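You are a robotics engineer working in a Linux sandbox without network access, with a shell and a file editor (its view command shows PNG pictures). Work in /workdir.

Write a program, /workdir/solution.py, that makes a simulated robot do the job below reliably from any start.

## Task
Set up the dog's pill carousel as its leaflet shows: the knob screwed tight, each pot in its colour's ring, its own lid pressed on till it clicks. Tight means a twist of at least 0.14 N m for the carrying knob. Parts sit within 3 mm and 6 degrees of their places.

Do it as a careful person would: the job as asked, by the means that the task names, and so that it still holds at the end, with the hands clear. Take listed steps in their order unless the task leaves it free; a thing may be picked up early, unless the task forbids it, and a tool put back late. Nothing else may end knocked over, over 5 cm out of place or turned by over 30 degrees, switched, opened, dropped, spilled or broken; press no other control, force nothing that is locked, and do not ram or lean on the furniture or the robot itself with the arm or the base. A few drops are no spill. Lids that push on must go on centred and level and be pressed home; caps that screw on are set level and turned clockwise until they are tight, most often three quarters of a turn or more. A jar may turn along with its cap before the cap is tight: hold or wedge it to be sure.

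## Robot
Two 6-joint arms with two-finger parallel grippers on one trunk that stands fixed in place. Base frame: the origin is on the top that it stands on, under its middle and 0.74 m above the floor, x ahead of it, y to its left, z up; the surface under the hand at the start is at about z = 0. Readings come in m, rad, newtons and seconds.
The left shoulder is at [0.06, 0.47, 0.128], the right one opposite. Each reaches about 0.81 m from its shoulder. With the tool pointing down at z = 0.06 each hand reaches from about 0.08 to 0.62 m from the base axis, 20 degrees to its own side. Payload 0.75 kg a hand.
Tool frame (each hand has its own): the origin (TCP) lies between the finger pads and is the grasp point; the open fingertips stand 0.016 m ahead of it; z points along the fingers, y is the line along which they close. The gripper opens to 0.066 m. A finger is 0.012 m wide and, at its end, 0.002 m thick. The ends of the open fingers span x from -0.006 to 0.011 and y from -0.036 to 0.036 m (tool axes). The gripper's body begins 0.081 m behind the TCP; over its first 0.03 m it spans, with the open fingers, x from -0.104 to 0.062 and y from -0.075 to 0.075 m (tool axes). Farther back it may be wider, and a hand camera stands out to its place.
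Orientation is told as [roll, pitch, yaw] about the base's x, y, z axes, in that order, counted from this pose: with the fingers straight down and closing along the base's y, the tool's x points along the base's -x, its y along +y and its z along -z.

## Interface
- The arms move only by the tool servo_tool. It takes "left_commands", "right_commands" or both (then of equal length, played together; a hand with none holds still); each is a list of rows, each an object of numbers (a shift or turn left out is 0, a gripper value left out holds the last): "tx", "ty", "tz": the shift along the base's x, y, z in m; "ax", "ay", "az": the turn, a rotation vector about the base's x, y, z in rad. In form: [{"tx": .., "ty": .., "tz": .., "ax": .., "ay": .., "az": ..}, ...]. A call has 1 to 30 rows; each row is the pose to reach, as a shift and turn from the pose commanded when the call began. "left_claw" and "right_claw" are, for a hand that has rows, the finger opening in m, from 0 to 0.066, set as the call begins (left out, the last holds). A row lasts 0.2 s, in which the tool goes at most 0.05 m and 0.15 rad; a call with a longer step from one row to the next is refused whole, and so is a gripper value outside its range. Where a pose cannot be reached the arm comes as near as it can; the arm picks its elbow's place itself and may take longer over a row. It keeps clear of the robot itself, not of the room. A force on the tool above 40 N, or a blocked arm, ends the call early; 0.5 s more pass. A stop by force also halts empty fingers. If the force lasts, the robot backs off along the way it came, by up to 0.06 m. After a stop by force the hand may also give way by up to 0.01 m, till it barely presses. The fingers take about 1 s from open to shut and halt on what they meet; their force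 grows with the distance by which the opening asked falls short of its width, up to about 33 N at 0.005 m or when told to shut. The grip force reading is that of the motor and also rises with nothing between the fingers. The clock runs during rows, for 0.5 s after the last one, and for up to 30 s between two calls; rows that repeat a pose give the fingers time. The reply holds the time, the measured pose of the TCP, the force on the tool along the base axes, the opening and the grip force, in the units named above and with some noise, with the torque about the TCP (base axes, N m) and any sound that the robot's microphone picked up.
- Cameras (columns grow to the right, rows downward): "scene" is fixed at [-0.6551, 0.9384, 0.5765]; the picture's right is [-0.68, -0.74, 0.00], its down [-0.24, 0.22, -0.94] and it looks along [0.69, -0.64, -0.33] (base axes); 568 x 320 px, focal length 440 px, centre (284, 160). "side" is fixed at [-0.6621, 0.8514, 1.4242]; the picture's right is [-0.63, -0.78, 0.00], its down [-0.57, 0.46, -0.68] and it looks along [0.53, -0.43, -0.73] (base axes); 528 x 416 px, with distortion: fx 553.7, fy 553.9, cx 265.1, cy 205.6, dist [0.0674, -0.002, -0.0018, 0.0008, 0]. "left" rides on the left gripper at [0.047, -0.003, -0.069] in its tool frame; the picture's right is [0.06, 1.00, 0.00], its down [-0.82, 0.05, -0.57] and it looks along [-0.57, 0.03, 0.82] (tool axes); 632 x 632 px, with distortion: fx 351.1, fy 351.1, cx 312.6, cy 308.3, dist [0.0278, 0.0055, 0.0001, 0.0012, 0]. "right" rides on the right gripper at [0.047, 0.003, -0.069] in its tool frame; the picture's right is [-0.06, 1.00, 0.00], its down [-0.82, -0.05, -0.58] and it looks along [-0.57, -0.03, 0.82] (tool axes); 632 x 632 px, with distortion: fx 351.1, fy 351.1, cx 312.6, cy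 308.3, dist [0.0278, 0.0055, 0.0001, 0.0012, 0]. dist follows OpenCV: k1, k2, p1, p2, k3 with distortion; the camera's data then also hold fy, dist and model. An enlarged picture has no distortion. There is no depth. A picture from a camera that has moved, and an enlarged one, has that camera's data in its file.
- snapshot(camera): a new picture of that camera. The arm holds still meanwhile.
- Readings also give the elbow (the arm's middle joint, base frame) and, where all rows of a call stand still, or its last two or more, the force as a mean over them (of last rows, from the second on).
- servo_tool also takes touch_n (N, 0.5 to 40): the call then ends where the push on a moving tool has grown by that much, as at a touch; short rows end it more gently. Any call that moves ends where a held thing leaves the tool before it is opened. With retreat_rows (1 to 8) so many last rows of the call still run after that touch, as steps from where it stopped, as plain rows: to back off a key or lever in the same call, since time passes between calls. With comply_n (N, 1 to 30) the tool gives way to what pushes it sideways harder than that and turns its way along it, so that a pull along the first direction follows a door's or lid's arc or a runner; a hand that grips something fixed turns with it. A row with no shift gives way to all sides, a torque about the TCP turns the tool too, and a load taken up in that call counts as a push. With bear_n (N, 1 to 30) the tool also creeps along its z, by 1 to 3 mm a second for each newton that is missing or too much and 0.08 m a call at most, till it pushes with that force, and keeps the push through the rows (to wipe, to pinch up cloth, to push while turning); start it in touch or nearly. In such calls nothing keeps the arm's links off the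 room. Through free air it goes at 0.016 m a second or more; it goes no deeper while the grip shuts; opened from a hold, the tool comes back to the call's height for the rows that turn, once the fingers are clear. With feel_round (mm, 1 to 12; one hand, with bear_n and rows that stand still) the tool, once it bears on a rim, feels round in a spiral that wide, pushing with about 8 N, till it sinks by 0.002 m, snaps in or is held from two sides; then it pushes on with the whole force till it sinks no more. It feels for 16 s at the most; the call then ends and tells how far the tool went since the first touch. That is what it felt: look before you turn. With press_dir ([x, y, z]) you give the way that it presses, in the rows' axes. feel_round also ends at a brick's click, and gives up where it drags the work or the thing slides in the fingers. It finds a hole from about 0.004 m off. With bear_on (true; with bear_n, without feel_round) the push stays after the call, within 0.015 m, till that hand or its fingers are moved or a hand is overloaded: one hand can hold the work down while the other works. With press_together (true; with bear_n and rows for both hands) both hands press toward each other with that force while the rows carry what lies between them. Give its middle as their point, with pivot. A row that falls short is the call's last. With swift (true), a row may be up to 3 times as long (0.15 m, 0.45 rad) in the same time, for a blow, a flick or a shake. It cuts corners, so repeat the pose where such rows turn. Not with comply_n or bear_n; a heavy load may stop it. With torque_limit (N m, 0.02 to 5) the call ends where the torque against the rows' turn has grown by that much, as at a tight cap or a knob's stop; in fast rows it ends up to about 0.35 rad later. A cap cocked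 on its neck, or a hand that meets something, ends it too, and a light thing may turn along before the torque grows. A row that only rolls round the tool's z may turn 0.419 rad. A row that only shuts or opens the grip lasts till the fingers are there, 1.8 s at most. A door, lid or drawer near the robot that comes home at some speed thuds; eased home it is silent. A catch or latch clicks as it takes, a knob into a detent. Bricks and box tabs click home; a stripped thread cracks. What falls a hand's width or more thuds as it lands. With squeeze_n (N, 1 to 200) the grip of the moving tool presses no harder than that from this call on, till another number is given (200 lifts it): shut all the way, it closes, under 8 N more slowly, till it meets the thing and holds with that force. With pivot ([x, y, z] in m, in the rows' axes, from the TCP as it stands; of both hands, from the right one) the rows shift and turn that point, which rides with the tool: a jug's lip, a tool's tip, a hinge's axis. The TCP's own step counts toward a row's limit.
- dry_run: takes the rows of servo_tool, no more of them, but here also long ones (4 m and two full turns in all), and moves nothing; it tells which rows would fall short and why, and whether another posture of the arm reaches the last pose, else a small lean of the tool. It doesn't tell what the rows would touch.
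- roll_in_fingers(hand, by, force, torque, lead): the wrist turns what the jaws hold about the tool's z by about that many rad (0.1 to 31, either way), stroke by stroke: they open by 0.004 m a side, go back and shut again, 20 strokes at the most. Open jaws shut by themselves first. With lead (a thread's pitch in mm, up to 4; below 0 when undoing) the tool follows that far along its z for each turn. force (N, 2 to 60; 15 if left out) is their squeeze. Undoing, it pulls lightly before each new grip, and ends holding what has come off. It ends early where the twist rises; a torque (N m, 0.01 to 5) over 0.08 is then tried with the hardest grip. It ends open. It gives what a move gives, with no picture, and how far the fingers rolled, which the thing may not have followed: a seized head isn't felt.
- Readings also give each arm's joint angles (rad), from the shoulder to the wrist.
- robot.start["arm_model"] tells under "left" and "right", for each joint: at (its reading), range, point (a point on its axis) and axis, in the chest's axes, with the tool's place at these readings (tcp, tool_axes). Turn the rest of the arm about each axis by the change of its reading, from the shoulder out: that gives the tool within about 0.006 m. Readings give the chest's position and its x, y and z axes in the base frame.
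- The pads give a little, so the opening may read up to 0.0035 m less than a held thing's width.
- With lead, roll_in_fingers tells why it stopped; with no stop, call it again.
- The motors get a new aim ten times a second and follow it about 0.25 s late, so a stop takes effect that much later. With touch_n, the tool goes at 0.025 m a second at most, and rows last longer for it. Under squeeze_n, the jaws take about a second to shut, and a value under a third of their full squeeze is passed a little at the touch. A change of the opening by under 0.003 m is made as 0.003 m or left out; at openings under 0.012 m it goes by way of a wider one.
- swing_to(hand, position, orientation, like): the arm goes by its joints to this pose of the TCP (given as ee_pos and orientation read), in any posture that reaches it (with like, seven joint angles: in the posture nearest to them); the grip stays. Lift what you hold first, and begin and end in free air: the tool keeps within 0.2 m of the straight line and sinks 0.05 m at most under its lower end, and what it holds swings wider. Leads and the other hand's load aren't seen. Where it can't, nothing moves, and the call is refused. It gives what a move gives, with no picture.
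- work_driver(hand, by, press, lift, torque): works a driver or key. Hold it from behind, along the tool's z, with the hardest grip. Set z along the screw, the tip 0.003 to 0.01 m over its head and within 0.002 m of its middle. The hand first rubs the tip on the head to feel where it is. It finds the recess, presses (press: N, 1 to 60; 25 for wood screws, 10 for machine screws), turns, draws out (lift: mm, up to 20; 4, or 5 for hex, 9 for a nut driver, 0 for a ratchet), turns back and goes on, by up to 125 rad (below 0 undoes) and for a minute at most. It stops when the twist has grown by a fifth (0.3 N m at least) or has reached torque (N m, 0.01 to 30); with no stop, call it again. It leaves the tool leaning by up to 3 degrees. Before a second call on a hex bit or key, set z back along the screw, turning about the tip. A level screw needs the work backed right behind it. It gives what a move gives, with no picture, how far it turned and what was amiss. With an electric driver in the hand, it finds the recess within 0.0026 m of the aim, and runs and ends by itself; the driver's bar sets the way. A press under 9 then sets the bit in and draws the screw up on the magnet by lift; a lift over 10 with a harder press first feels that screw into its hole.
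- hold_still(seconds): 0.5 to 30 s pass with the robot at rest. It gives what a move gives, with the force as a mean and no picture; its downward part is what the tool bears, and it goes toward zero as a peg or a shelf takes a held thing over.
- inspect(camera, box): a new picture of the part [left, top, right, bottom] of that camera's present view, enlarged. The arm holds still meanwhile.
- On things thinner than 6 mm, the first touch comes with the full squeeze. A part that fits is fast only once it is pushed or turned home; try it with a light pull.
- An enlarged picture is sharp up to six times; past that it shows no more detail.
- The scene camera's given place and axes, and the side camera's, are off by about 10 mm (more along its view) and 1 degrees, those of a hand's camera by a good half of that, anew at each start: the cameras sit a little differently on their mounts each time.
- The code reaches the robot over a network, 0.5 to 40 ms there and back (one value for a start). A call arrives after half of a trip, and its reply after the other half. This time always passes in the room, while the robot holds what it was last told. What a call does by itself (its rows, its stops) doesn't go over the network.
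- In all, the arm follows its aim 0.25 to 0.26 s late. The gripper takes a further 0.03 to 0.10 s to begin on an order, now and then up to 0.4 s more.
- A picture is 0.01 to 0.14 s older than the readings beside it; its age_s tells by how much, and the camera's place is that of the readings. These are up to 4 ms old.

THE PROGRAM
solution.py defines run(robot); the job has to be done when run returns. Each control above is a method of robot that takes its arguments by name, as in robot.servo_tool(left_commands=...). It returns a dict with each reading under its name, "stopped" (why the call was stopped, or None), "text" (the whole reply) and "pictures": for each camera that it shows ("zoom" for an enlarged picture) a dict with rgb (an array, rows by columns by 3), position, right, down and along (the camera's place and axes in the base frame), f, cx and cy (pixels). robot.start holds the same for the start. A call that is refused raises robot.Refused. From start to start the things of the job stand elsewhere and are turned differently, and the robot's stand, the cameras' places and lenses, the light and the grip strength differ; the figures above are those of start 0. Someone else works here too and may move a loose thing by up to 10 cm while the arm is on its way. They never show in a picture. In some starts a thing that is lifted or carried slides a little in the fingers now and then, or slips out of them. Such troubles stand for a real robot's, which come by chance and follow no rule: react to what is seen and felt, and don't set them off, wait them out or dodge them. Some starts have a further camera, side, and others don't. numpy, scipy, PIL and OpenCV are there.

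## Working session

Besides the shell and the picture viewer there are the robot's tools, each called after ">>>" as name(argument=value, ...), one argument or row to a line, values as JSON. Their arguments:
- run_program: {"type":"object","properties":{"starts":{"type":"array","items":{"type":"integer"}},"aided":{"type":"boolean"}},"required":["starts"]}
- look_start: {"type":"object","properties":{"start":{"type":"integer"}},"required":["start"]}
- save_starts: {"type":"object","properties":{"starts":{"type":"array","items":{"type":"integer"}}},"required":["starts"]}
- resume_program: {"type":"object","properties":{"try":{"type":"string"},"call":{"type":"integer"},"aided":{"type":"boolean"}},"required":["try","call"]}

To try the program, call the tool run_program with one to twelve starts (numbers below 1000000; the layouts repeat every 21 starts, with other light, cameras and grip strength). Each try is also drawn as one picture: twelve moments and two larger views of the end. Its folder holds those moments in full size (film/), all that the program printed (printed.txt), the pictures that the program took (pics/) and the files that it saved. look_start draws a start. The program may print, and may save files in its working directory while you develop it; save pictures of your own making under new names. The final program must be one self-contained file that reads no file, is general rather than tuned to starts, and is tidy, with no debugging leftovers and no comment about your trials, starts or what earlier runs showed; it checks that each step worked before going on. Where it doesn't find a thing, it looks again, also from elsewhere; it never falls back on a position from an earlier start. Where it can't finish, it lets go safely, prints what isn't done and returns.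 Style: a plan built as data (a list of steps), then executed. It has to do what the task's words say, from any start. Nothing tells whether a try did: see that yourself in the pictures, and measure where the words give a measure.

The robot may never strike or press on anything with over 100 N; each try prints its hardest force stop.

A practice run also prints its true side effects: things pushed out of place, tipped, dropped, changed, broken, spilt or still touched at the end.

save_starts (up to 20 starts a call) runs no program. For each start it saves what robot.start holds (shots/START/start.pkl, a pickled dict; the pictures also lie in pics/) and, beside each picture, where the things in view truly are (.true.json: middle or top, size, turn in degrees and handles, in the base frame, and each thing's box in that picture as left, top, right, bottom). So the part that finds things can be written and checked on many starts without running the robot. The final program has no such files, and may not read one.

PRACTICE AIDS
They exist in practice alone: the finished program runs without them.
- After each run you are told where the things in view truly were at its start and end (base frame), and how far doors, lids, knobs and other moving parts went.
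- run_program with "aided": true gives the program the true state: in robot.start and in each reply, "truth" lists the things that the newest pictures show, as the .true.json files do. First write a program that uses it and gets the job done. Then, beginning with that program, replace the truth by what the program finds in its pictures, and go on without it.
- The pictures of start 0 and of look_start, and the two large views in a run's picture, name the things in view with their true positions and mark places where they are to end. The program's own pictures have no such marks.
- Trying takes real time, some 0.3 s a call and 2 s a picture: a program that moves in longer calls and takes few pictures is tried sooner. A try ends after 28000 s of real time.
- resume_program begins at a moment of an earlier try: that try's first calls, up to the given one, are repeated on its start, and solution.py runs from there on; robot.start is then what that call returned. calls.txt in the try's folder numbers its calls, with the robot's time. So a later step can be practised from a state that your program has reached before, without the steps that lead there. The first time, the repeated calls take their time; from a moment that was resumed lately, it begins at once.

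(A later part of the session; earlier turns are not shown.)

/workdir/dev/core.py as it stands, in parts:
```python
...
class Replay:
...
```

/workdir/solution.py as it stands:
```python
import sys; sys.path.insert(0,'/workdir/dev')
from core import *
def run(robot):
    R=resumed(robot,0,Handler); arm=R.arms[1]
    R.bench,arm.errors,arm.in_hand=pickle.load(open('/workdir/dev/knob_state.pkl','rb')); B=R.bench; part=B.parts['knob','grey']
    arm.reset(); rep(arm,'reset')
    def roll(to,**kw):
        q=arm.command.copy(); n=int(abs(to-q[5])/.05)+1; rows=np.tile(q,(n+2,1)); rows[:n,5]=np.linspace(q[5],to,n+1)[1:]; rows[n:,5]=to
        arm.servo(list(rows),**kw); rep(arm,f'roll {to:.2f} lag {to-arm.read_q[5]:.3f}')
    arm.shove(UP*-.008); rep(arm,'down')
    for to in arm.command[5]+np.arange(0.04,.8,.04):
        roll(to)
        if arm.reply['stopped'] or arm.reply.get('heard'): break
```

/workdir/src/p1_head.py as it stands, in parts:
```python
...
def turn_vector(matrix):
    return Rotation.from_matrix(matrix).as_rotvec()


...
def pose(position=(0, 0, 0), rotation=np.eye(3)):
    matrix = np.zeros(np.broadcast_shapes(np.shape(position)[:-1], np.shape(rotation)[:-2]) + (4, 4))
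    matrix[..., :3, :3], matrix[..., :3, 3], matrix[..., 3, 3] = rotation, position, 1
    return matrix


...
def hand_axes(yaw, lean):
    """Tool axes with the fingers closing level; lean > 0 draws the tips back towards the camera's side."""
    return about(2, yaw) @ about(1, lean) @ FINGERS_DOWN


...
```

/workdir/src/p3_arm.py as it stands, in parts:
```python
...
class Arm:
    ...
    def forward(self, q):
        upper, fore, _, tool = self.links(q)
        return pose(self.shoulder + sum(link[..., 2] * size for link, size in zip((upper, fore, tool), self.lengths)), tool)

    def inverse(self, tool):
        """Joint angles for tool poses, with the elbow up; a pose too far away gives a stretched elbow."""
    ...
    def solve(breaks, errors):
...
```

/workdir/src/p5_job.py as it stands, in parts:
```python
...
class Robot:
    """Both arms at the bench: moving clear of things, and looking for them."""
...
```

```bash
cd /workdir/dev; cat layouts.py; cat > lay2.py <<'EOF'
from core import *
def things(n):
    T={}
    for f in glob.glob(f'/workdir/shots/{n}/pics/*.true.json'):
        t=json.load(open(f))['things']
        if len(t)>len(T): T=t
    return T
if __name__=='__main__':
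  for n in range(40):
    T=things(n); st=pickle.load(open(f'/workdir/shots/{n}/start.pkl','rb'))
    sh=[np.array(st['arm_model'][s]['point'][1])+st['chest position'] for s in('left','right')]
    b=np.array(T[0]['centre']); P=np.array([t['centre'] for t in T[1:]])
    d=np.array([norm((P-s)[:,:2],axis=1) for s in sh]).min(0)
    print(n,len(T),T[0]['name'][:6],b[:2],'sh',np.round(sh[0],3),[round(norm((b-s)[:2]),3) for s in sh],'gap',np.sort(norm((P-b)[:,:2],axis=1)-.106-.02)[:3].round(3),'far',d.max().round(3),'near',d.min().round(3),'knob',T[-1]['centre'][:2],T[-1]['tilt'])
EOF
python lay2.py
```

```text
import json,pickle,glob,numpy as np,cv2
tiles=[]
for s in range(21):
    d=pickle.load(open(f'shots/{s}/start.pkl','rb'))
    th={}
    for f in glob.glob(f'shots/{s}/pics/*.true.json'):
        for t in json.load(open(f))['things']:
            th[(t['name'],tuple(t['centre']))]=t
    im=np.full((330,520,3),255,np.uint8)
    def P(x,y): return (int(260-y*370),int(290-x*370))
    for sy in(.47,-.47): cv2.circle(im,P(.06,sy),22,(0,0,0),2); cv2.circle(im,P(.06,sy),int(.6*370),(200,200,200),1)
    for t in th.values():
        c={'pill carousel base':(120,120,120),'day pot':(0,0,255),'day lid':(255,0,0),'carrying knob':(0,160,0)}.get(t['name'],(0,200,200))
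        cv2.circle(im,P(*t['centre'][:2]),int(t['size'][0]*185),c,2 )
    cv2.putText(im,str(s),(5,20),0,.7,(0,0,0),2)
    cv2.rectangle(im,(0,0),(519,329),(0,0,0),1)
    tiles.append(im)
    print(s,list(d['pictures']),len(th),d['left_ee_pos'],d['right_ee_pos'],[ (t['name'][:9],t['centre'],t['size'],t['yaw'],t['tilt']) for t in th.values() if t['name'] not in('day pot','day lid')], set((t['name'],tuple(t['size']),t['tilt']) for t in th.values() if t['name'] in('day pot','day lid')))
tiles+= [np.full((330,520,3),255,np.uint8)]*3
cv2.imwrite('dev/layouts.png',np.vstack([np.hstack(tiles[i*4:i*4+4]) for i in range(6)]))
0 16 pill c [ 0.252 -0.151] sh [0.06  0.47  0.128] [np.float64(0.65), np.float64(0.372)] gap [0.036 0.053 0.069] far 0.588 near 0.15 knob [0.54, -0.395] 92
1 16 pill c [ 0.235 -0.142] sh [0.06  0.47  0.128] [np.float64(0.637), np.float64(0.372)] gap [0.061 0.071 0.091] far 0.537 near 0.151 knob [0.214, -0.328] 92
2 16 pill c [ 0.318 -0.156] sh [0.06  0.47  0.128] [np.float64(0.677), np.float64(0.407)] gap [0.044 0.052 0.053] far 0.554 near 0.147 knob [0.203, -0.437] 92
3 16 pill c [ 0.328 -0.071] sh [0.06  0.47  0.128] [np.float64(0.604), np.float64(0.481)] gap [0.036 0.069 0.069] far 0.568 near 0.166 knob [0.216, -0.526] 92
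4 16 pill c [ 0.338 -0.072] sh [0.06  0.47  0.128] [np.float64(0.609), np.float64(0.486)] gap [0.064 0.07  0.086] far 0.643 near 0.214 knob [0.311, -0.283] 92
5 16 pill c [0.334 0.019] sh [0.06  0.47  0.128] [np.float64(0.528), np.float64(0.56)] gap [0.032 0.061 0.072] far 0.6 near 0.224 knob [0.512, -0.362] 92
6 16 pill c [ 0.323 -0.066] sh [0.06  0.47  0.128] [np.float64(0.597), np.float64(0.482)] gap [0.036 0.061 0.083] far 0.582 near 0.22 knob [0.142, -0.171] 92
7 16 pill c [ 0.253 -0.05 ] sh [0.06  0.47  0.128] [np.float64(0.555), np.float64(0.462)] gap [0.041 0.054 0.064] far 0.6 near 0.18 knob [0.427, -0.331] 92
8 16 pill c [ 0.225 -0.07 ] sh [0.06  0.47  0.128] [np.float64(0.565), np.float64(0.433)] gap [0.042 0.053 0.069] far 0.466 near 0.175 knob [0.232, -0.437] 92
9 16 pill c [0.363 0.016] sh [0.06  0.47  0.128] [np.float64(0.546), np.float64(0.573)] gap [0.035 0.053 0.074] far 0.505 near 0.188 knob [0.452, -0.295] 92
10 16 pill c [ 0.221 -0.055] sh [0.06  0.47  0.128] [np.float64(0.549), np.float64(0.445)] gap [0.065 0.069 0.087] far 0.566 near 0.155 knob [0.443, -0.348] 92
11 16 pill c [ 0.221 -0.077] sh [0.06  0.47  0.128] [np.float64(0.57), np.float64(0.425)] gap [0.083 0.136 0.149] far 0.632 near 0.171 knob [0.452, -0.535] 92
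12 16 pill c [ 0.283 -0.072] sh [0.06  0.47  0.128] [np.float64(0.586), np.float64(0.456)] gap [0.029 0.037 0.074] far 0.559 near 0.215 knob [0.271, -0.43] 92
13 16 pill c [ 0.2  -0.12] sh [0.06  0.47  0.128] [np.float64(0.606), np.float64(0.377)] gap [0.039 0.058 0.101] far 0.512 near 0.133 knob [0.214, -0.444] 92
14 16 pill c [ 0.182 -0.095] sh [0.06  0.47  0.128] [np.float64(0.578), np.float64(0.394)] gap [0.045 0.045 0.06 ] far 0.475 near 0.154 knob [0.33, -0.316] 92
15 16 pill c [ 0.341 -0.046] sh [0.06  0.47  0.128] [np.float64(0.588), np.float64(0.509)] gap [0.039 0.057 0.075] far 0.594 near 0.156 knob [0.415, -0.213] 92
16 16 pill c [ 0.378 -0.073] sh [0.06  0.47  0.128] [np.float64(0.629), np.float64(0.509)] gap [0.075 0.108 0.109] far 0.51 near 0.156 knob [0.198, -0.398] 92
17 16 pill c [ 0.252 -0.083] sh [0.06  0.47  0.128] [np.float64(0.585), np.float64(0.432)] gap [0.051 0.053 0.066] far 0.52 near 0.194 knob [0.344, -0.276] 92
18 16 pill c [ 0.443 -0.054] sh [0.06  0.47  0.128] [np.float64(0.649), np.float64(0.565)] gap [0.029 0.042 0.063] far 0.536 near 0.209 knob [0.496, -0.235] 92
19 16 pill c [ 0.174 -0.022] sh [0.06  0.47  0.128] [np.float64(0.505), np.float64(0.462)] gap [0.05  0.074 0.086] far 0.52 near 0.161 knob [0.371, -0.361] 92
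20 16 pill c [ 0.43  -0.061] sh [0.06  0.47  0.128] [np.float64(0.647), np.float64(0.552)] gap [0.053 0.067 0.073] far 0.574 near 0.148 knob [0.354, -0.494] 92
21 16 pill c [ 0.252 -0.151] sh [0.06  0.47  0.128] [np.float64(0.65), np.float64(0.372)] gap [0.036 0.053 0.069] far 0.588 near 0.15 knob [0.54, -0.395] 92
22 16 pill c [ 0.235 -0.142] sh [0.06  0.47  0.128] [np.float64(0.636), np.float64(0.372)] gap [0.061 0.071 0.091] far 0.537 near 0.151 knob [0.214, -0.328] 92
23 16 pill c [ 0.318 -0.156] sh [0.06  0.47  0.128] [np.float64(0.677), np.float64(0.407)] gap [0.044 0.052 0.053] far 0.554 near 0.147 knob [0.203, -0.437] 92
24 16 pill c [ 0.328 -0.071] sh [0.06  0.47  0.128] [np.float64(0.604), np.float64(0.481)] gap [0.036 0.069 0.069] far 0.568 near 0.166 knob [0.216, -0.526] 92
25 16 pill c [ 0.338 -0.072] sh [0.06  0.47  0.128] [np.float64(0.609), np.float64(0.486)] gap [0.064 0.07  0.086] far 0.643 near 0.214 knob [0.311, -0.283] 92
26 16 pill c [0.334 0.019] sh [0.06  0.47  0.128] [np.float64(0.528), np.float64(0.56)] gap [0.032 0.061 0.072] far 0.6 near 0.224 knob [0.512, -0.362] 92
27 16 pill c [ 0.323 -0.066] sh [0.06  0.47  0.128] [np.float64(0.597), np.float64(0.482)] gap [0.036 0.061 0.083] far 0.582 near 0.22 knob [0.142, -0.171] 92
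28 16 pill c [ 0.253 -0.05 ] sh [0.06  0.47  0.128] [np.float64(0.555), np.float64(0.462)] gap [0.041 0.054 0.064] far 0.6 near 0.18 knob [0.427, -0.331] 92
29 16 pill c [ 0.225 -0.07 ] sh [0.06  0.47  0.128] [np.float64(0.565), np.float64(0.433)] gap [0.042 0.053 0.069] far 0.466 near 0.175 knob [0.232, -0.437] 92
30 16 pill c [0.363 0.016] sh [0.06  0.47  0.128] [np.float64(0.546), np.float64(0.573)] gap [0.035 0.053 0.074] far 0.505 near 0.189 knob [0.452, -0.295] 92
31 16 pill c [ 0.221 -0.055] sh [0.06  0.47  0.128] [np.float64(0.549), np.float64(0.445)] gap [0.065 0.069 0.087] far 0.566 near 0.155 knob [0.443, -0.348] 92
32 16 pill c [ 0.221 -0.077] sh [0.06  0.47  0.128] [np.float64(0.57), np.float64(0.425)] gap [0.083 0.136 0.149] far 0.631 near 0.171 knob [0.452, -0.535] 92
33 16 pill c [ 0.283 -0.072] sh [0.06  0.47  0.128] [np.float64(0.586), np.float64(0.456)] gap [0.029 0.037 0.074] far 0.559 near 0.215 knob [0.271, -0.43] 92
34 16 pill c [ 0.2  -0.12] sh [0.06  0.47  0.128] [np.float64(0.606), np.float64(0.377)] gap [0.039 0.058 0.101] far 0.512 near 0.133 knob [0.214, -0.444] 92
35 16 pill c [ 0.182 -0.095] sh [0.06  0.47  0.128] [np.float64(0.578), np.float64(0.394)] gap [0.045 0.045 0.06 ] far 0.475 near 0.155 knob [0.33, -0.316] 92
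36 16 pill c [ 0.341 -0.046] sh [0.06  0.47  0.128] [np.float64(0.588), np.float64(0.509)] gap [0.039 0.057 0.075] far 0.594 near 0.156 knob [0.415, -0.213] 92
37 16 pill c [ 0.378 -0.073] sh [0.06  0.47  0.128] [np.float64(0.629), np.float64(0.509)] gap [0.075 0.108 0.109] far 0.51 near 0.156 knob [0.198, -0.398] 92
38 16 pill c [ 0.252 -0.083] sh [0.06  0.47  0.128] [np.float64(0.586), np.float64(0.432)] gap [0.051 0.053 0.066] far 0.521 near 0.194 knob [0.344, -0.276] 92
39 16 pill c [ 0.443 -0.054] sh [0.06  0.47  0.128] [np.float64(0.649), np.float64(0.566)] gap [0.029 0.042 0.063] far 0.536 near 0.209 knob [0.496, -0.235] 92
```

```bash
cd /workdir; for r in 011 012 013 014; do echo "== $r"; cat runs/${r}_start0/solution.py | tail -n +3; cut -c1-220 runs/${r}_start0/out.txt | tail -45; done
```

```text
== 011
def run(robot):
    R=ready(robot,Handler,startkey(robot)); B=R.bench
    leans=[(0,0)]+[(s*l,4*l) for l in(.08,.16,.24,.32,.4) for s in(1,-1)]
    for kind,col in(('pot','blue'),('lid','blue'),('pot','green'),('lid','green')):
        part=B.parts[kind,col]; mv=R.plan(part,(B.base@part.seat)[None],leans,True); arm=mv.arm
        log(part,arm.side,round(mv.cost,2),'lean',tilt(mv.grip@pose(rotation=FINGERS_DOWN)).round(2),'lead',(arm.lead*1000).round())
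        R.pick(part,mv)
        top=(RING_TOP-BASE_TOP) if kind=='pot' else LID_DEPTH
        R.travel(arm,raised(mv.put,top+.025))
        for h in(.012,.005,.003):
            v=arm.look(); R.check_load(arm,v); R.check_base(v)
            g=raised(R.aligned(arm,B.base@part.seat),top+h); log('  miss',((arm.pose-g)[:3,3]*1000).round(1)); arm.settle(g,.0008,4)
        v=arm.look(); R.check_load(arm,v); R.check_base(v); g=R.aligned(arm,B.base@part.seat); log('  miss',((arm.pose-g)[:3,3]*1000).round(1))
        for k in range(1,7):
            arm.follow(arm.inverse(raised(g,top+.003-k*.004))); rep(arm,'down'); log('    ',((arm.pose-g)[:3,3]*1000).round(1))
        v=arm.look(); R.check_load(arm,v); R.check_base(v); log('  rel',(untwist(inv(B.base@part.seat)@part.pose)[:3]*1000).round(1),tilt(part.pose))
        if kind=='lid':
            for f in(10,20,30):
                arm.servo([arm.command]*12,bear_n=f); rep(arm,f'bear {f}'); log(arm.reply['text'][:300])
                v=arm.look(); R.check_load(arm,v); R.check_base(v); log('  rel',(untwist(inv(B.base@part.seat)@part.pose)[:3]*1000).round(1),tilt(part.pose))
        arm.reset(); rep(arm,'reset')
        arm.claw(GRIP_WIDTH[kind]+.006); arm.load=None; part.seated=True; B.move_base(B.base)
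        arm.slide(raised(arm.pose,.04)); arm.look()
== 012
def run(robot):
    R=ready(robot,Handler,startkey(robot)); B=R.bench
    leans=[(0,0)]+[(s*l,4*l) for l in(.08,.16,.24,.32,.4) for s in(1,-1)]
    for kind,col in(('pot','blue'),('lid','blue'),('pot','green'),('lid','green')):
        part=B.parts[kind,col]; mv=R.plan(part,(B.base@part.seat)[None],leans,True); arm=mv.arm
        log(part,arm.side,round(mv.cost,2),'lean',tilt(mv.grip@pose(rotation=FINGERS_DOWN)).round(2),'lead',(arm.lead*1000).round())
        R.pick(part,mv)
        top=(RING_TOP-BASE_TOP) if kind=='pot' else LID_DEPTH
        R.travel(arm,raised(mv.put,top+.025))
        for h in(.012,.005,.003):
            v=arm.look(); R.check_load(arm,v); R.check_base(v)
            g=raised(R.aligned(arm,B.base@part.seat),top+h); log('  miss',((arm.pose-g)[:3,3]*1000).round(1)); arm.settle(g,.0008,4)
        v=arm.look(); R.check_load(arm,v); R.check_base(v); g=R.aligned(arm,B.base@part.seat); log('  miss',((arm.pose-g)[:3,3]*1000).round(1))
        for k in range(1,7):
            arm.follow(arm.inverse(raised(g,top+.003-k*.004))); rep(arm,'down'); log('    ',((arm.pose-g)[:3,3]*1000).round(1))
        v=arm.look(); R.check_load(arm,v); R.check_base(v); log('  rel',(untwist(inv(B.base@part.seat)@part.pose)[:3]*1000).round(1),tilt(part.pose))
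        if kind=='lid':
            for f in(10,20,30):
                arm.servo([arm.command]*12,bear_n=f); rep(arm,f'bear {f}'); log(arm.reply['text'][:300])
                v=arm.look(); R.check_load(arm,v); R.check_base(v); log('  rel',(untwist(inv(B.base@part.seat)@part.pose)[:3]*1000).round(1),tilt(part.pose))
        arm.reset(); rep(arm,'reset')
        arm.claw(GRIP_WIDTH[kind]+.006); arm.load=None; part.seated=True; B.move_base(B.base)
        arm.slide(raised(arm.pose,.04)); arm.look()
  down t 250.2 p [ 199.6 -122.8   55.2] F [-0.2, -1.7, 6.2] M [0.0, 0.07, -0.01] w 0.034 None {}
     [-0.2  1.2 10.3]
  down t 251.1 p [ 201.7 -124.8   47.3] F [0.1, -0.1, 7.2] M [-0.08, -0.02, 0.0] w 0.034 None {}
     [ 1.9 -0.8  2.4]
  down t 252.0 p [ 201.5 -124.    46.5] F [-0.5, -3.1, 10.6] M [-0.24, -0.02, 0.12] w 0.034 None {}
     [ 1.7 -0.   1.6]
  down t 252.9 p [ 200.4 -123.6   44.9] F [-0.7, -4.7, 18.4] M [-0.44, -0.01, 0.03] w 0.034 None {}
     [ 0.6  0.4 -0. ]
  down t 253.8 p [ 200.5 -123.6   44.7] F [-2.5, -9.4, 34.0] M [-0.57, 0.02, -0.01] w 0.034 None {}
     [ 0.7  0.3 -0.2]
  held the blue pot 1.0 49 [  0.2  -0.    1.   -0.2 -13.6   0. ] 0.034
  base 0.77 682 [-0.2 -0.1 -0.   0.   0.3  0.2]
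  rel [-0.1  1.2  0.7] 0.01999277449657703
  reset t 254.8 p [ 200.4 -123.6   44.8] F [0.2, -0.3, 9.3] M [-0.08, -0.05, 0.05] w 0.034 None {}
the blue lid right 0.35 lean 0.0 lead [ -0. -13. -10.   2.  -0.   3.]
  refit the blue lid 0.83 131 [-0.1  0.2 -2.2 -0.   0.7 -0. ]
  refit the blue lid 0.85 177 [-0.3 -0.  -0.9 -0.  -0.6  0. ]
  at grip [-0.4  0.1 -0.1  1.3  0.3 -2.1]
  width 0.0408 32.7
  held the blue lid 0.8 128 [ -0.4   0.5   0.3   0.1 -23.4  -0. ] 0.0408
  held the blue lid 0.79 84 [ -0.2  -0.   -0.1  -1.  -29.8  -0. ] 0.0408
  base 0.85 661 [-0.   0.  -0.  -0.4 -1.  -0.9]
  miss [-0.5  1.6 14. ]
  held the blue lid 0.78 78 [  0.2   0.   -0.3  -0.9 -11.4  -0. ] 0.0408
  base 0.81 695 [0.  0.1 0.1 0.6 0.4 0.9]
  miss [-0.   0.2  6.3]
  held the blue lid 0.82 73 [ 1.6 -0.  -1.5 -2.  31.4  0. ] 0.0408
  base 0.77 707 [ 0.1 -0.3  0.  -0.4 -0.1  0. ]
  miss [ 1.7 -0.5  0.1]
  held the blue lid 0.84 74 [ 0.2  0.  -0.1 -1.3 17.1 -0. ] 0.0408
  base 0.75 695 [ 0.2  0.1 -0.3  0.2  0.2 -0.2]
  miss [ 0.4  0.6 13.7]
  down t 281.5 p [ 198.7 -120.8   70. ] F [0.7, -0.1, 1.8] M [0.0, 0.06, 0.02] w 0.0408 None {}
     [ 1.3  2.4 10.7]
  down t 282.4 p [ 197.7 -123.4   63.6] F [0.3, 0.8, 1.9] M [-0.02, -0.01, 0.04] w 0.0408 None {}
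     [ 0.3 -0.2  4.3]
  down t 283.3 p [ 198.1 -123.    59.7] F [0.9, 0.2, 3.6] M [-0.07, 0.03, 0.02] w 0.0408 None {}
     [0.7 0.2 0.4]
  down t 284.2 p [ 198.3 -122.7   59.4] F [0.4, -2.6, 11.2] M [-0.09, 0.05, 0.03] w 0.0408 None {}
     [0.9 0.5 0.1]
  down t 285.1 p [ 198.6 -122.7   57.5] F [-0.4, -3.7, 17.6] M [-0.26, 0.15, -0.04] w 0.0405 None {'heard': 'snap'}
     [ 1.2  0.4 -1.8]
  down t 286.1 p [ 198.1 -122.3   50.8] F [-1.1, -4.8, 19.4] M [-0.19, 0.11, -0.04] w 0.04 None {}
     [ 0.7  0.9 -8.5]
  held the blue lid 0.0 3 [ 0. -0.  0.  0. -0. -0.] 0.04
== 013
def run(robot):
    R=ready(robot,Handler,startkey(robot)); B=R.bench
    part=B.parts['knob','grey']
    leans=sorted([(s*l,3*abs(l-.85)) for l in np.arange(.65,1.45,.1) for s in(1,-1)],key=lambda t:t[1])
    t=time.time(); mv=R.plan(part,B.free_spots(part,[R.arms[1].shoulder]),leans,False); arm=mv.arm
    log(part,arm.side,round(mv.cost,2),time.time()-t,arm.inverse(mv.pick).round(2),arm.inverse(mv.put).round(2),mv.put[:3,3].round(3),mv.grip[:3,2].round(2))
    R.pick(part,mv); R.set_down(mv)
    mv=R.plan(part,(B.base@part.seat)[None],[(0,0)],True); arm=mv.arm
    R.pick(part,mv); top=STUD_TOP-BASE_TOP
    R.travel(arm,raised(mv.put,top+.02))
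    for h in(.008,.003,.002):
        v=arm.look(); R.check_load(arm,v); R.check_base(v)
        g=raised(R.aligned(arm,B.base@part.seat),top+h); log('  miss',((arm.pose-g)[:3,3]*1000).round(1)); arm.settle(g,.0008,4)
    def rel():
        v=arm.look(); R.check_load(arm,v); R.check_base(v); log('  rel',(untwist(inv(B.base@part.seat)@part.pose)[:3]*1000).round(1),round(tilt(part.pose),3),'base yaw',round(heading(B.base[:3,0]),3),'q5',arm.q[5].round(2))
    rel()
    for k in range(5): arm.shove(UP*-.004); rep(arm,'down')
    rel()
    pickle.dump((R.bench,arm.errors,arm.in_hand),open('/workdir/dev/knob_state.pkl','wb'))
    for k in range(4):
        arm.reply=robot.roll_in_fingers(hand=arm.side,by=3.0,force=20,torque=.2,lead=1.25); rep(arm,'roll'); log(arm.reply['text'][:500]); rel()
agree [-0.00696959 -0.00099028] 0.07412057957014923
[ 0.2493 -0.1504  0.    ] [('the red pot', [0.234, 0.286, 0.017]), ('the orange pot', [0.26, 0.2, 0.017]), ('the yellow pot', [0.029, 0.223, 0.017]), ('the green pot', [0.404, -0.103, 0.017]), ('the blue pot', [0.255, 0.
the knob right 0.08 0.04340171813964844 [-0.17  0.6   1.74  1.11  0.77 -1.96] [0.22 0.91 1.05 0.32 1.98 0.4 ] [ 0.419 -0.332  0.072] [-0.75  0.   -0.66]
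  refit the knob 0.59 189 [1.6 0.6 0.7 1.5 2.5 0. ]
  refit the knob 0.34 155 [-0.2 -0.4 -2.8 -3.   1.3  0. ]
== 014
def run(robot):
    R=ready(robot,Handler,startkey(robot)); B=R.bench
    part=B.parts['knob','grey']
    leans=sorted([(s*l,2*abs(l-.95)+.4*(s>0)) for l in np.arange(.65,1.45,.1) for s in(1,-1)],key=lambda t:t[1])
    t=time.time(); mv=R.plan(part,B.free_spots(part,[R.arms[1].shoulder]),leans,False); arm=mv.arm
    log(part,arm.side,round(mv.cost,2),time.time()-t,arm.inverse(mv.pick).round(2),arm.inverse(mv.put).round(2),mv.put[:3,3].round(3),mv.grip[:3,2].round(2))
    R.pick(part,mv); R.set_down(mv)
    mv=R.plan(part,(B.base@part.seat)[None],[(0,0)],True); arm=mv.arm
    R.pick(part,mv); top=STUD_TOP-BASE_TOP
    R.travel(arm,raised(mv.put,top+.02))
    for h in(.008,.003,.002):
        v=arm.look(); R.check_load(arm,v); R.check_base(v)
        g=raised(R.aligned(arm,B.base@part.seat),top+h); log('  miss',((arm.pose-g)[:3,3]*1000).round(1)); arm.settle(g,.0008,4)
    def rel():
        v=arm.look(); R.check_load(arm,v); R.check_base(v); log('  rel',(untwist(inv(B.base@part.seat)@part.pose)[:3]*1000).round(1),round(tilt(part.pose),3),'base yaw',round(heading(B.base[:3,0]),3),'q5',arm.q[5].round(2))
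    rel()
    for k in range(5): arm.shove(UP*-.004); rep(arm,'down')
    rel()
    pickle.dump((R.bench,arm.errors,arm.in_hand),open('/workdir/dev/knob_state.pkl','wb'))
    for k in range(4):
        arm.reply=robot.roll_in_fingers(hand=arm.side,by=3.0,force=20,torque=.2,lead=1.25); rep(arm,'roll'); log(arm.reply['text'][:500]); rel()
  held the knob 0.8 0.83 219 [-0.3  0.  -0.1  2.3 -6.8 -0. ] 0.0297
  over [-4.7 -0.9 -3.1  2.1  0.9 -3.5]
  down [-0.7 -0.9 -0.5  6.5 -0.7 -8.4]
  refit the knob 0.89 122 [-1.7  2.   0.3 -0.6  0.3 -0. ]
  refit the knob 0.98 179 [ 0.3 -0.1  0.8 -1.  -1.1 -0. ]
  at grip [ 0.6  0.  -0.6  1.1 -1.   1.9]
  width 0.0297 32.9
  refit the knob 0.9 123 [-0.1  0.8  0.1 -1.2 -0.6 -0. ]
  held the knob 0.94 0.94 123 [-0.  -0.   0.1 -2.4 -0.9 -0. ] 0.0297
  held the knob 0.54 0.57 123 [ 0.2  0.  -0.1  2.6 -4.1 -0. ] 0.0297
  base 0.79 695 [-0.2  0.2 -0.1  3.5  1.4 -0.2]
  miss [ 1.8  3.  21.1]
  held the knob 0.5 0.52 123 [  0.5   0.1   0.1   2.8 -11.    0. ] 0.0297
  base 0.75 745 [0.2 0.1 0.4 1.3 0.6 0.3]
  miss [0.3 0.2 3.6]
  held the knob 0.49 0.51 123 [  0.6   0.1   0.2   0.8 -15.1  -0. ] 0.0297
  base 0.78 753 [-0.1 -0.3 -0.2 -0.2  0.3 -0. ]
  miss [0.2 0.3 1.6]
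  held the knob 0.49 0.52 123 [  0.7   0.1   0.2   1.  -15.9  -0. ] 0.0297
  base 0.77 756 [ 0.1  0.2  0.  -0.3 -0.5  0.3]
  rel [-1.3 -0.  14.2] 0.007 base yaw -1.617 q5 0.04
  down t 58.3 p [ 250.6 -148.7  106.8] F [0.6, 0.5, 1.5] M [-0.03, 0.03, 0.02] w 0.0297 None {}
  down t 59.4 p [ 250.7 -149.6  103.1] F [-0.1, -0.4, 7.0] M [-0.07, 0.14, 0.0] w 0.0297 None {}
  down t 60.5 p [ 250.7 -149.6  103.1] F [-0.9, -3.3, 14.6] M [-0.18, 0.24, 0.02] w 0.0297 None {}
  down t 61.6 p [ 250.7 -149.6  103.1] F [-3.0, -6.5, 18.7] M [-0.25, 0.16, 0.02] w 0.0297 None {}
  down t 62.7 p [ 250.8 -149.6  103. ] F [-5.1, -7.7, 25.1] M [-0.27, 0.19, 0.04] w 0.0297 None {}
  held the knob 0.5 0.5 123 [-0.3  0.2  0.   2.3  2.6  0. ] 0.0297
  base 0.76 771 [-0.3 -0.1 -0.1 -0.  -0.  -0.3]
  rel [-0.9  0.5  7.5] 0.017 base yaw -1.618 q5 0.04
  roll t 81.6 p [ 250.7 -150.3   92.4] F [0.4, -1.3, 0.3] M [0.0, 0.03, 0.06] w 0.046 None {'fingers rolled': 3.002, 'strokes': 3}
clock: 81.6
left_ee_pos: [0.3109, 0.4693, 0.2366]
left_orientation: [-0.023, -0.005, 0.019]
left_contact_force: [0.1, -0.1, -0.3]
left_mean force: [0.09, 0.04, 0.02]
left_moment: [-0.01, -0.01, 0.01]
left_grip_width: 0.066
left_gripper_force: 0.1
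left_joint angles: [-0.014, -0.36, 0.0, 1.909, 0.023, 1.588, 0.003]
left_elbow: [0.0101, 0.4689, 0.4298]
right_ee_pos: [0.2526, -0.1493, 0.0922]
right_orientation: [-0.021, 0.0, 0.07]
right_contact_force: [0.4, -1.3, 0.3]
right_mean force: [-0.57, -1.64
  held the knob 0.13 0.28 194 [  1.   -0.1   7.6  -0.4 -10.8   0. ] 0.046cut: runs/011_start0/out.txt: No such file or directory
```

```bash
cd /workdir/dev; cat stiff0.py; python stiff0.py 2>&1 | tail -20
```

```text
from kin0 import *; from lib0 import *
np.set_printoptions(linewidth=200,suppress=True)
rec=pickle.load(open('../runs/007_start7/rec.pkl','rb'))
E=[];T=[];prev=None
for tag,cp,cR,qc,q,r in rec[2:]:
    R=Rot.from_euler('xyz',r['right_orientation']).as_matrix()@R0; q=ik('right',r['right_ee_pos'],R)
    p,R,P,Ax=fk('right',q,True); F=np.array(r['right_contact_force']);M=np.array(r['right_moment'])
    T.append([Ax[j]@(np.cross(p-P[j],F)+M) for j in range(6)]);E.append(q-qc)
    if prev is not None and len(E)<36: print(f'{tag:9s}','dq',((q-prev)*1000).round(1),'e',(E[-1]*1000).round(1),'tau',np.round(T[-1],2))
    prev=q
E=np.array(E);T=np.array(T)
for j in range(6): 
    c=np.polyfit(E[:,j],T[:,j],1); print(j,c.round(2),np.std(T[:,j]-np.polyval(c,E[:,j])).round(3))
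print(rec[3][5]['text'])
left_ee_pos: [0.301, 0.4488, 0.2601]
left_orientation: [-0.019, 0.005, -0.003]
left_contact_force: [1.9, -0.7, 1.4]
left_mean force: [2.29, -1.0, 1.35]
left_moment: [0.03, -0.05, 0.04]
left_grip_width: 0.066
left_gripper_force: 0.1
left_joint angles: [0.072, -0.38, 0.0, 1.848, 0.019, 1.679, 0.07]
left_elbow: [0.0039, 0.474, 0.429]
right_ee_pos: [0.2691, -0.1058, 0.1261]
right_orientation: [0.007, 0.008, 1.04]
right_contact_force: [-1.1, -3.1, -0.3]
right_mean force: [-1.84, -3.06, -0.36]
right_moment: [-0.04, 0.06, -0.05]
right_grip_width: 0.066
right_gripper_force: 0.0
right_joint angles: [1.047, 0.251, 0.0, 1.585, 0.007, 1.316, 0.003]
right_elbow: [0.1262, -0.356, 0.4041]
chest position: [0.0001, 0.0, 0.1281]
chest axes: [[1.0, 0.0, 0.0], [0.0, 1.0, 0.0], [0.0, 0.0, 1.0]]
```

```bash
cd /workdir/dev; python stiff0.py 2>&1 | grep -E '^[0-5] ' ; cat > stiff1.py <<'EOF'
from core import *
R=Robot(Replay(0)); a=R.arms[1]
def jac(a,q):
    T=a.forward(q); J=[]
    for j in range(6):
        d=np.zeros(6); d[j]=1e-5; T2=a.forward(q+d)
        J.append(np.r_[T2[:3,3]-T[:3,3],turn_vector(T2[:3,:3]@T[:3,:3].T)]/1e-5)
    return np.array(J).T
for p,dz,F,M in (([.2507,-.1496,.103],-.012,[-5,-7.3,18.1],[-.2,.05,.04]),([.2476,-.1535,.0888],-.008,[-1.5,-5.4,15],[-.28,.04,-.15])):
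    q=a.inverse(pose(p,hand_axes(1.0,0))); J=jac(a,q)
    dq=np.linalg.solve(J,[0,0,dz,0,0,0]); tau=-J.T@np.r_[F,M]
    print(q.round(2),(dq*1000).round(1),tau.round(2),(tau/dq).round(0))
EOF
python stiff1.py
```

```text
0 [20.92  0.01] 0.214
1 [28.16  0.08] 0.384
2 [87.91 -1.43] 0.443
3 [ 5.39 -0.03] 0.118
4 [-56.57  -0.47] 0.409
5 [5.15 0.03] 0.032
[1.03 0.32 1.65 0.   1.18 0.03] [  0.   15.2  22.9  -0.  -38.1   0. ] [-0.25  6.33  2.03 -0.03 -1.96  0.04] [-1.03404685e+12  4.18000000e+02  8.80000000e+01  5.25173031e+12  5.20000000e+01  2.88958208e+11]
[1.04 0.32 1.69 0.   1.12 0.04] [  0.   11.4  14.1   0.  -25.5   0. ] [ 0.69  5.05  2.02  0.3  -1.34 -0.15] [ 1.27779671e+13  4.44000000e+02  1.43000000e+02  6.63233950e+13  5.30000000e+01 -1.64655895e+12]
```

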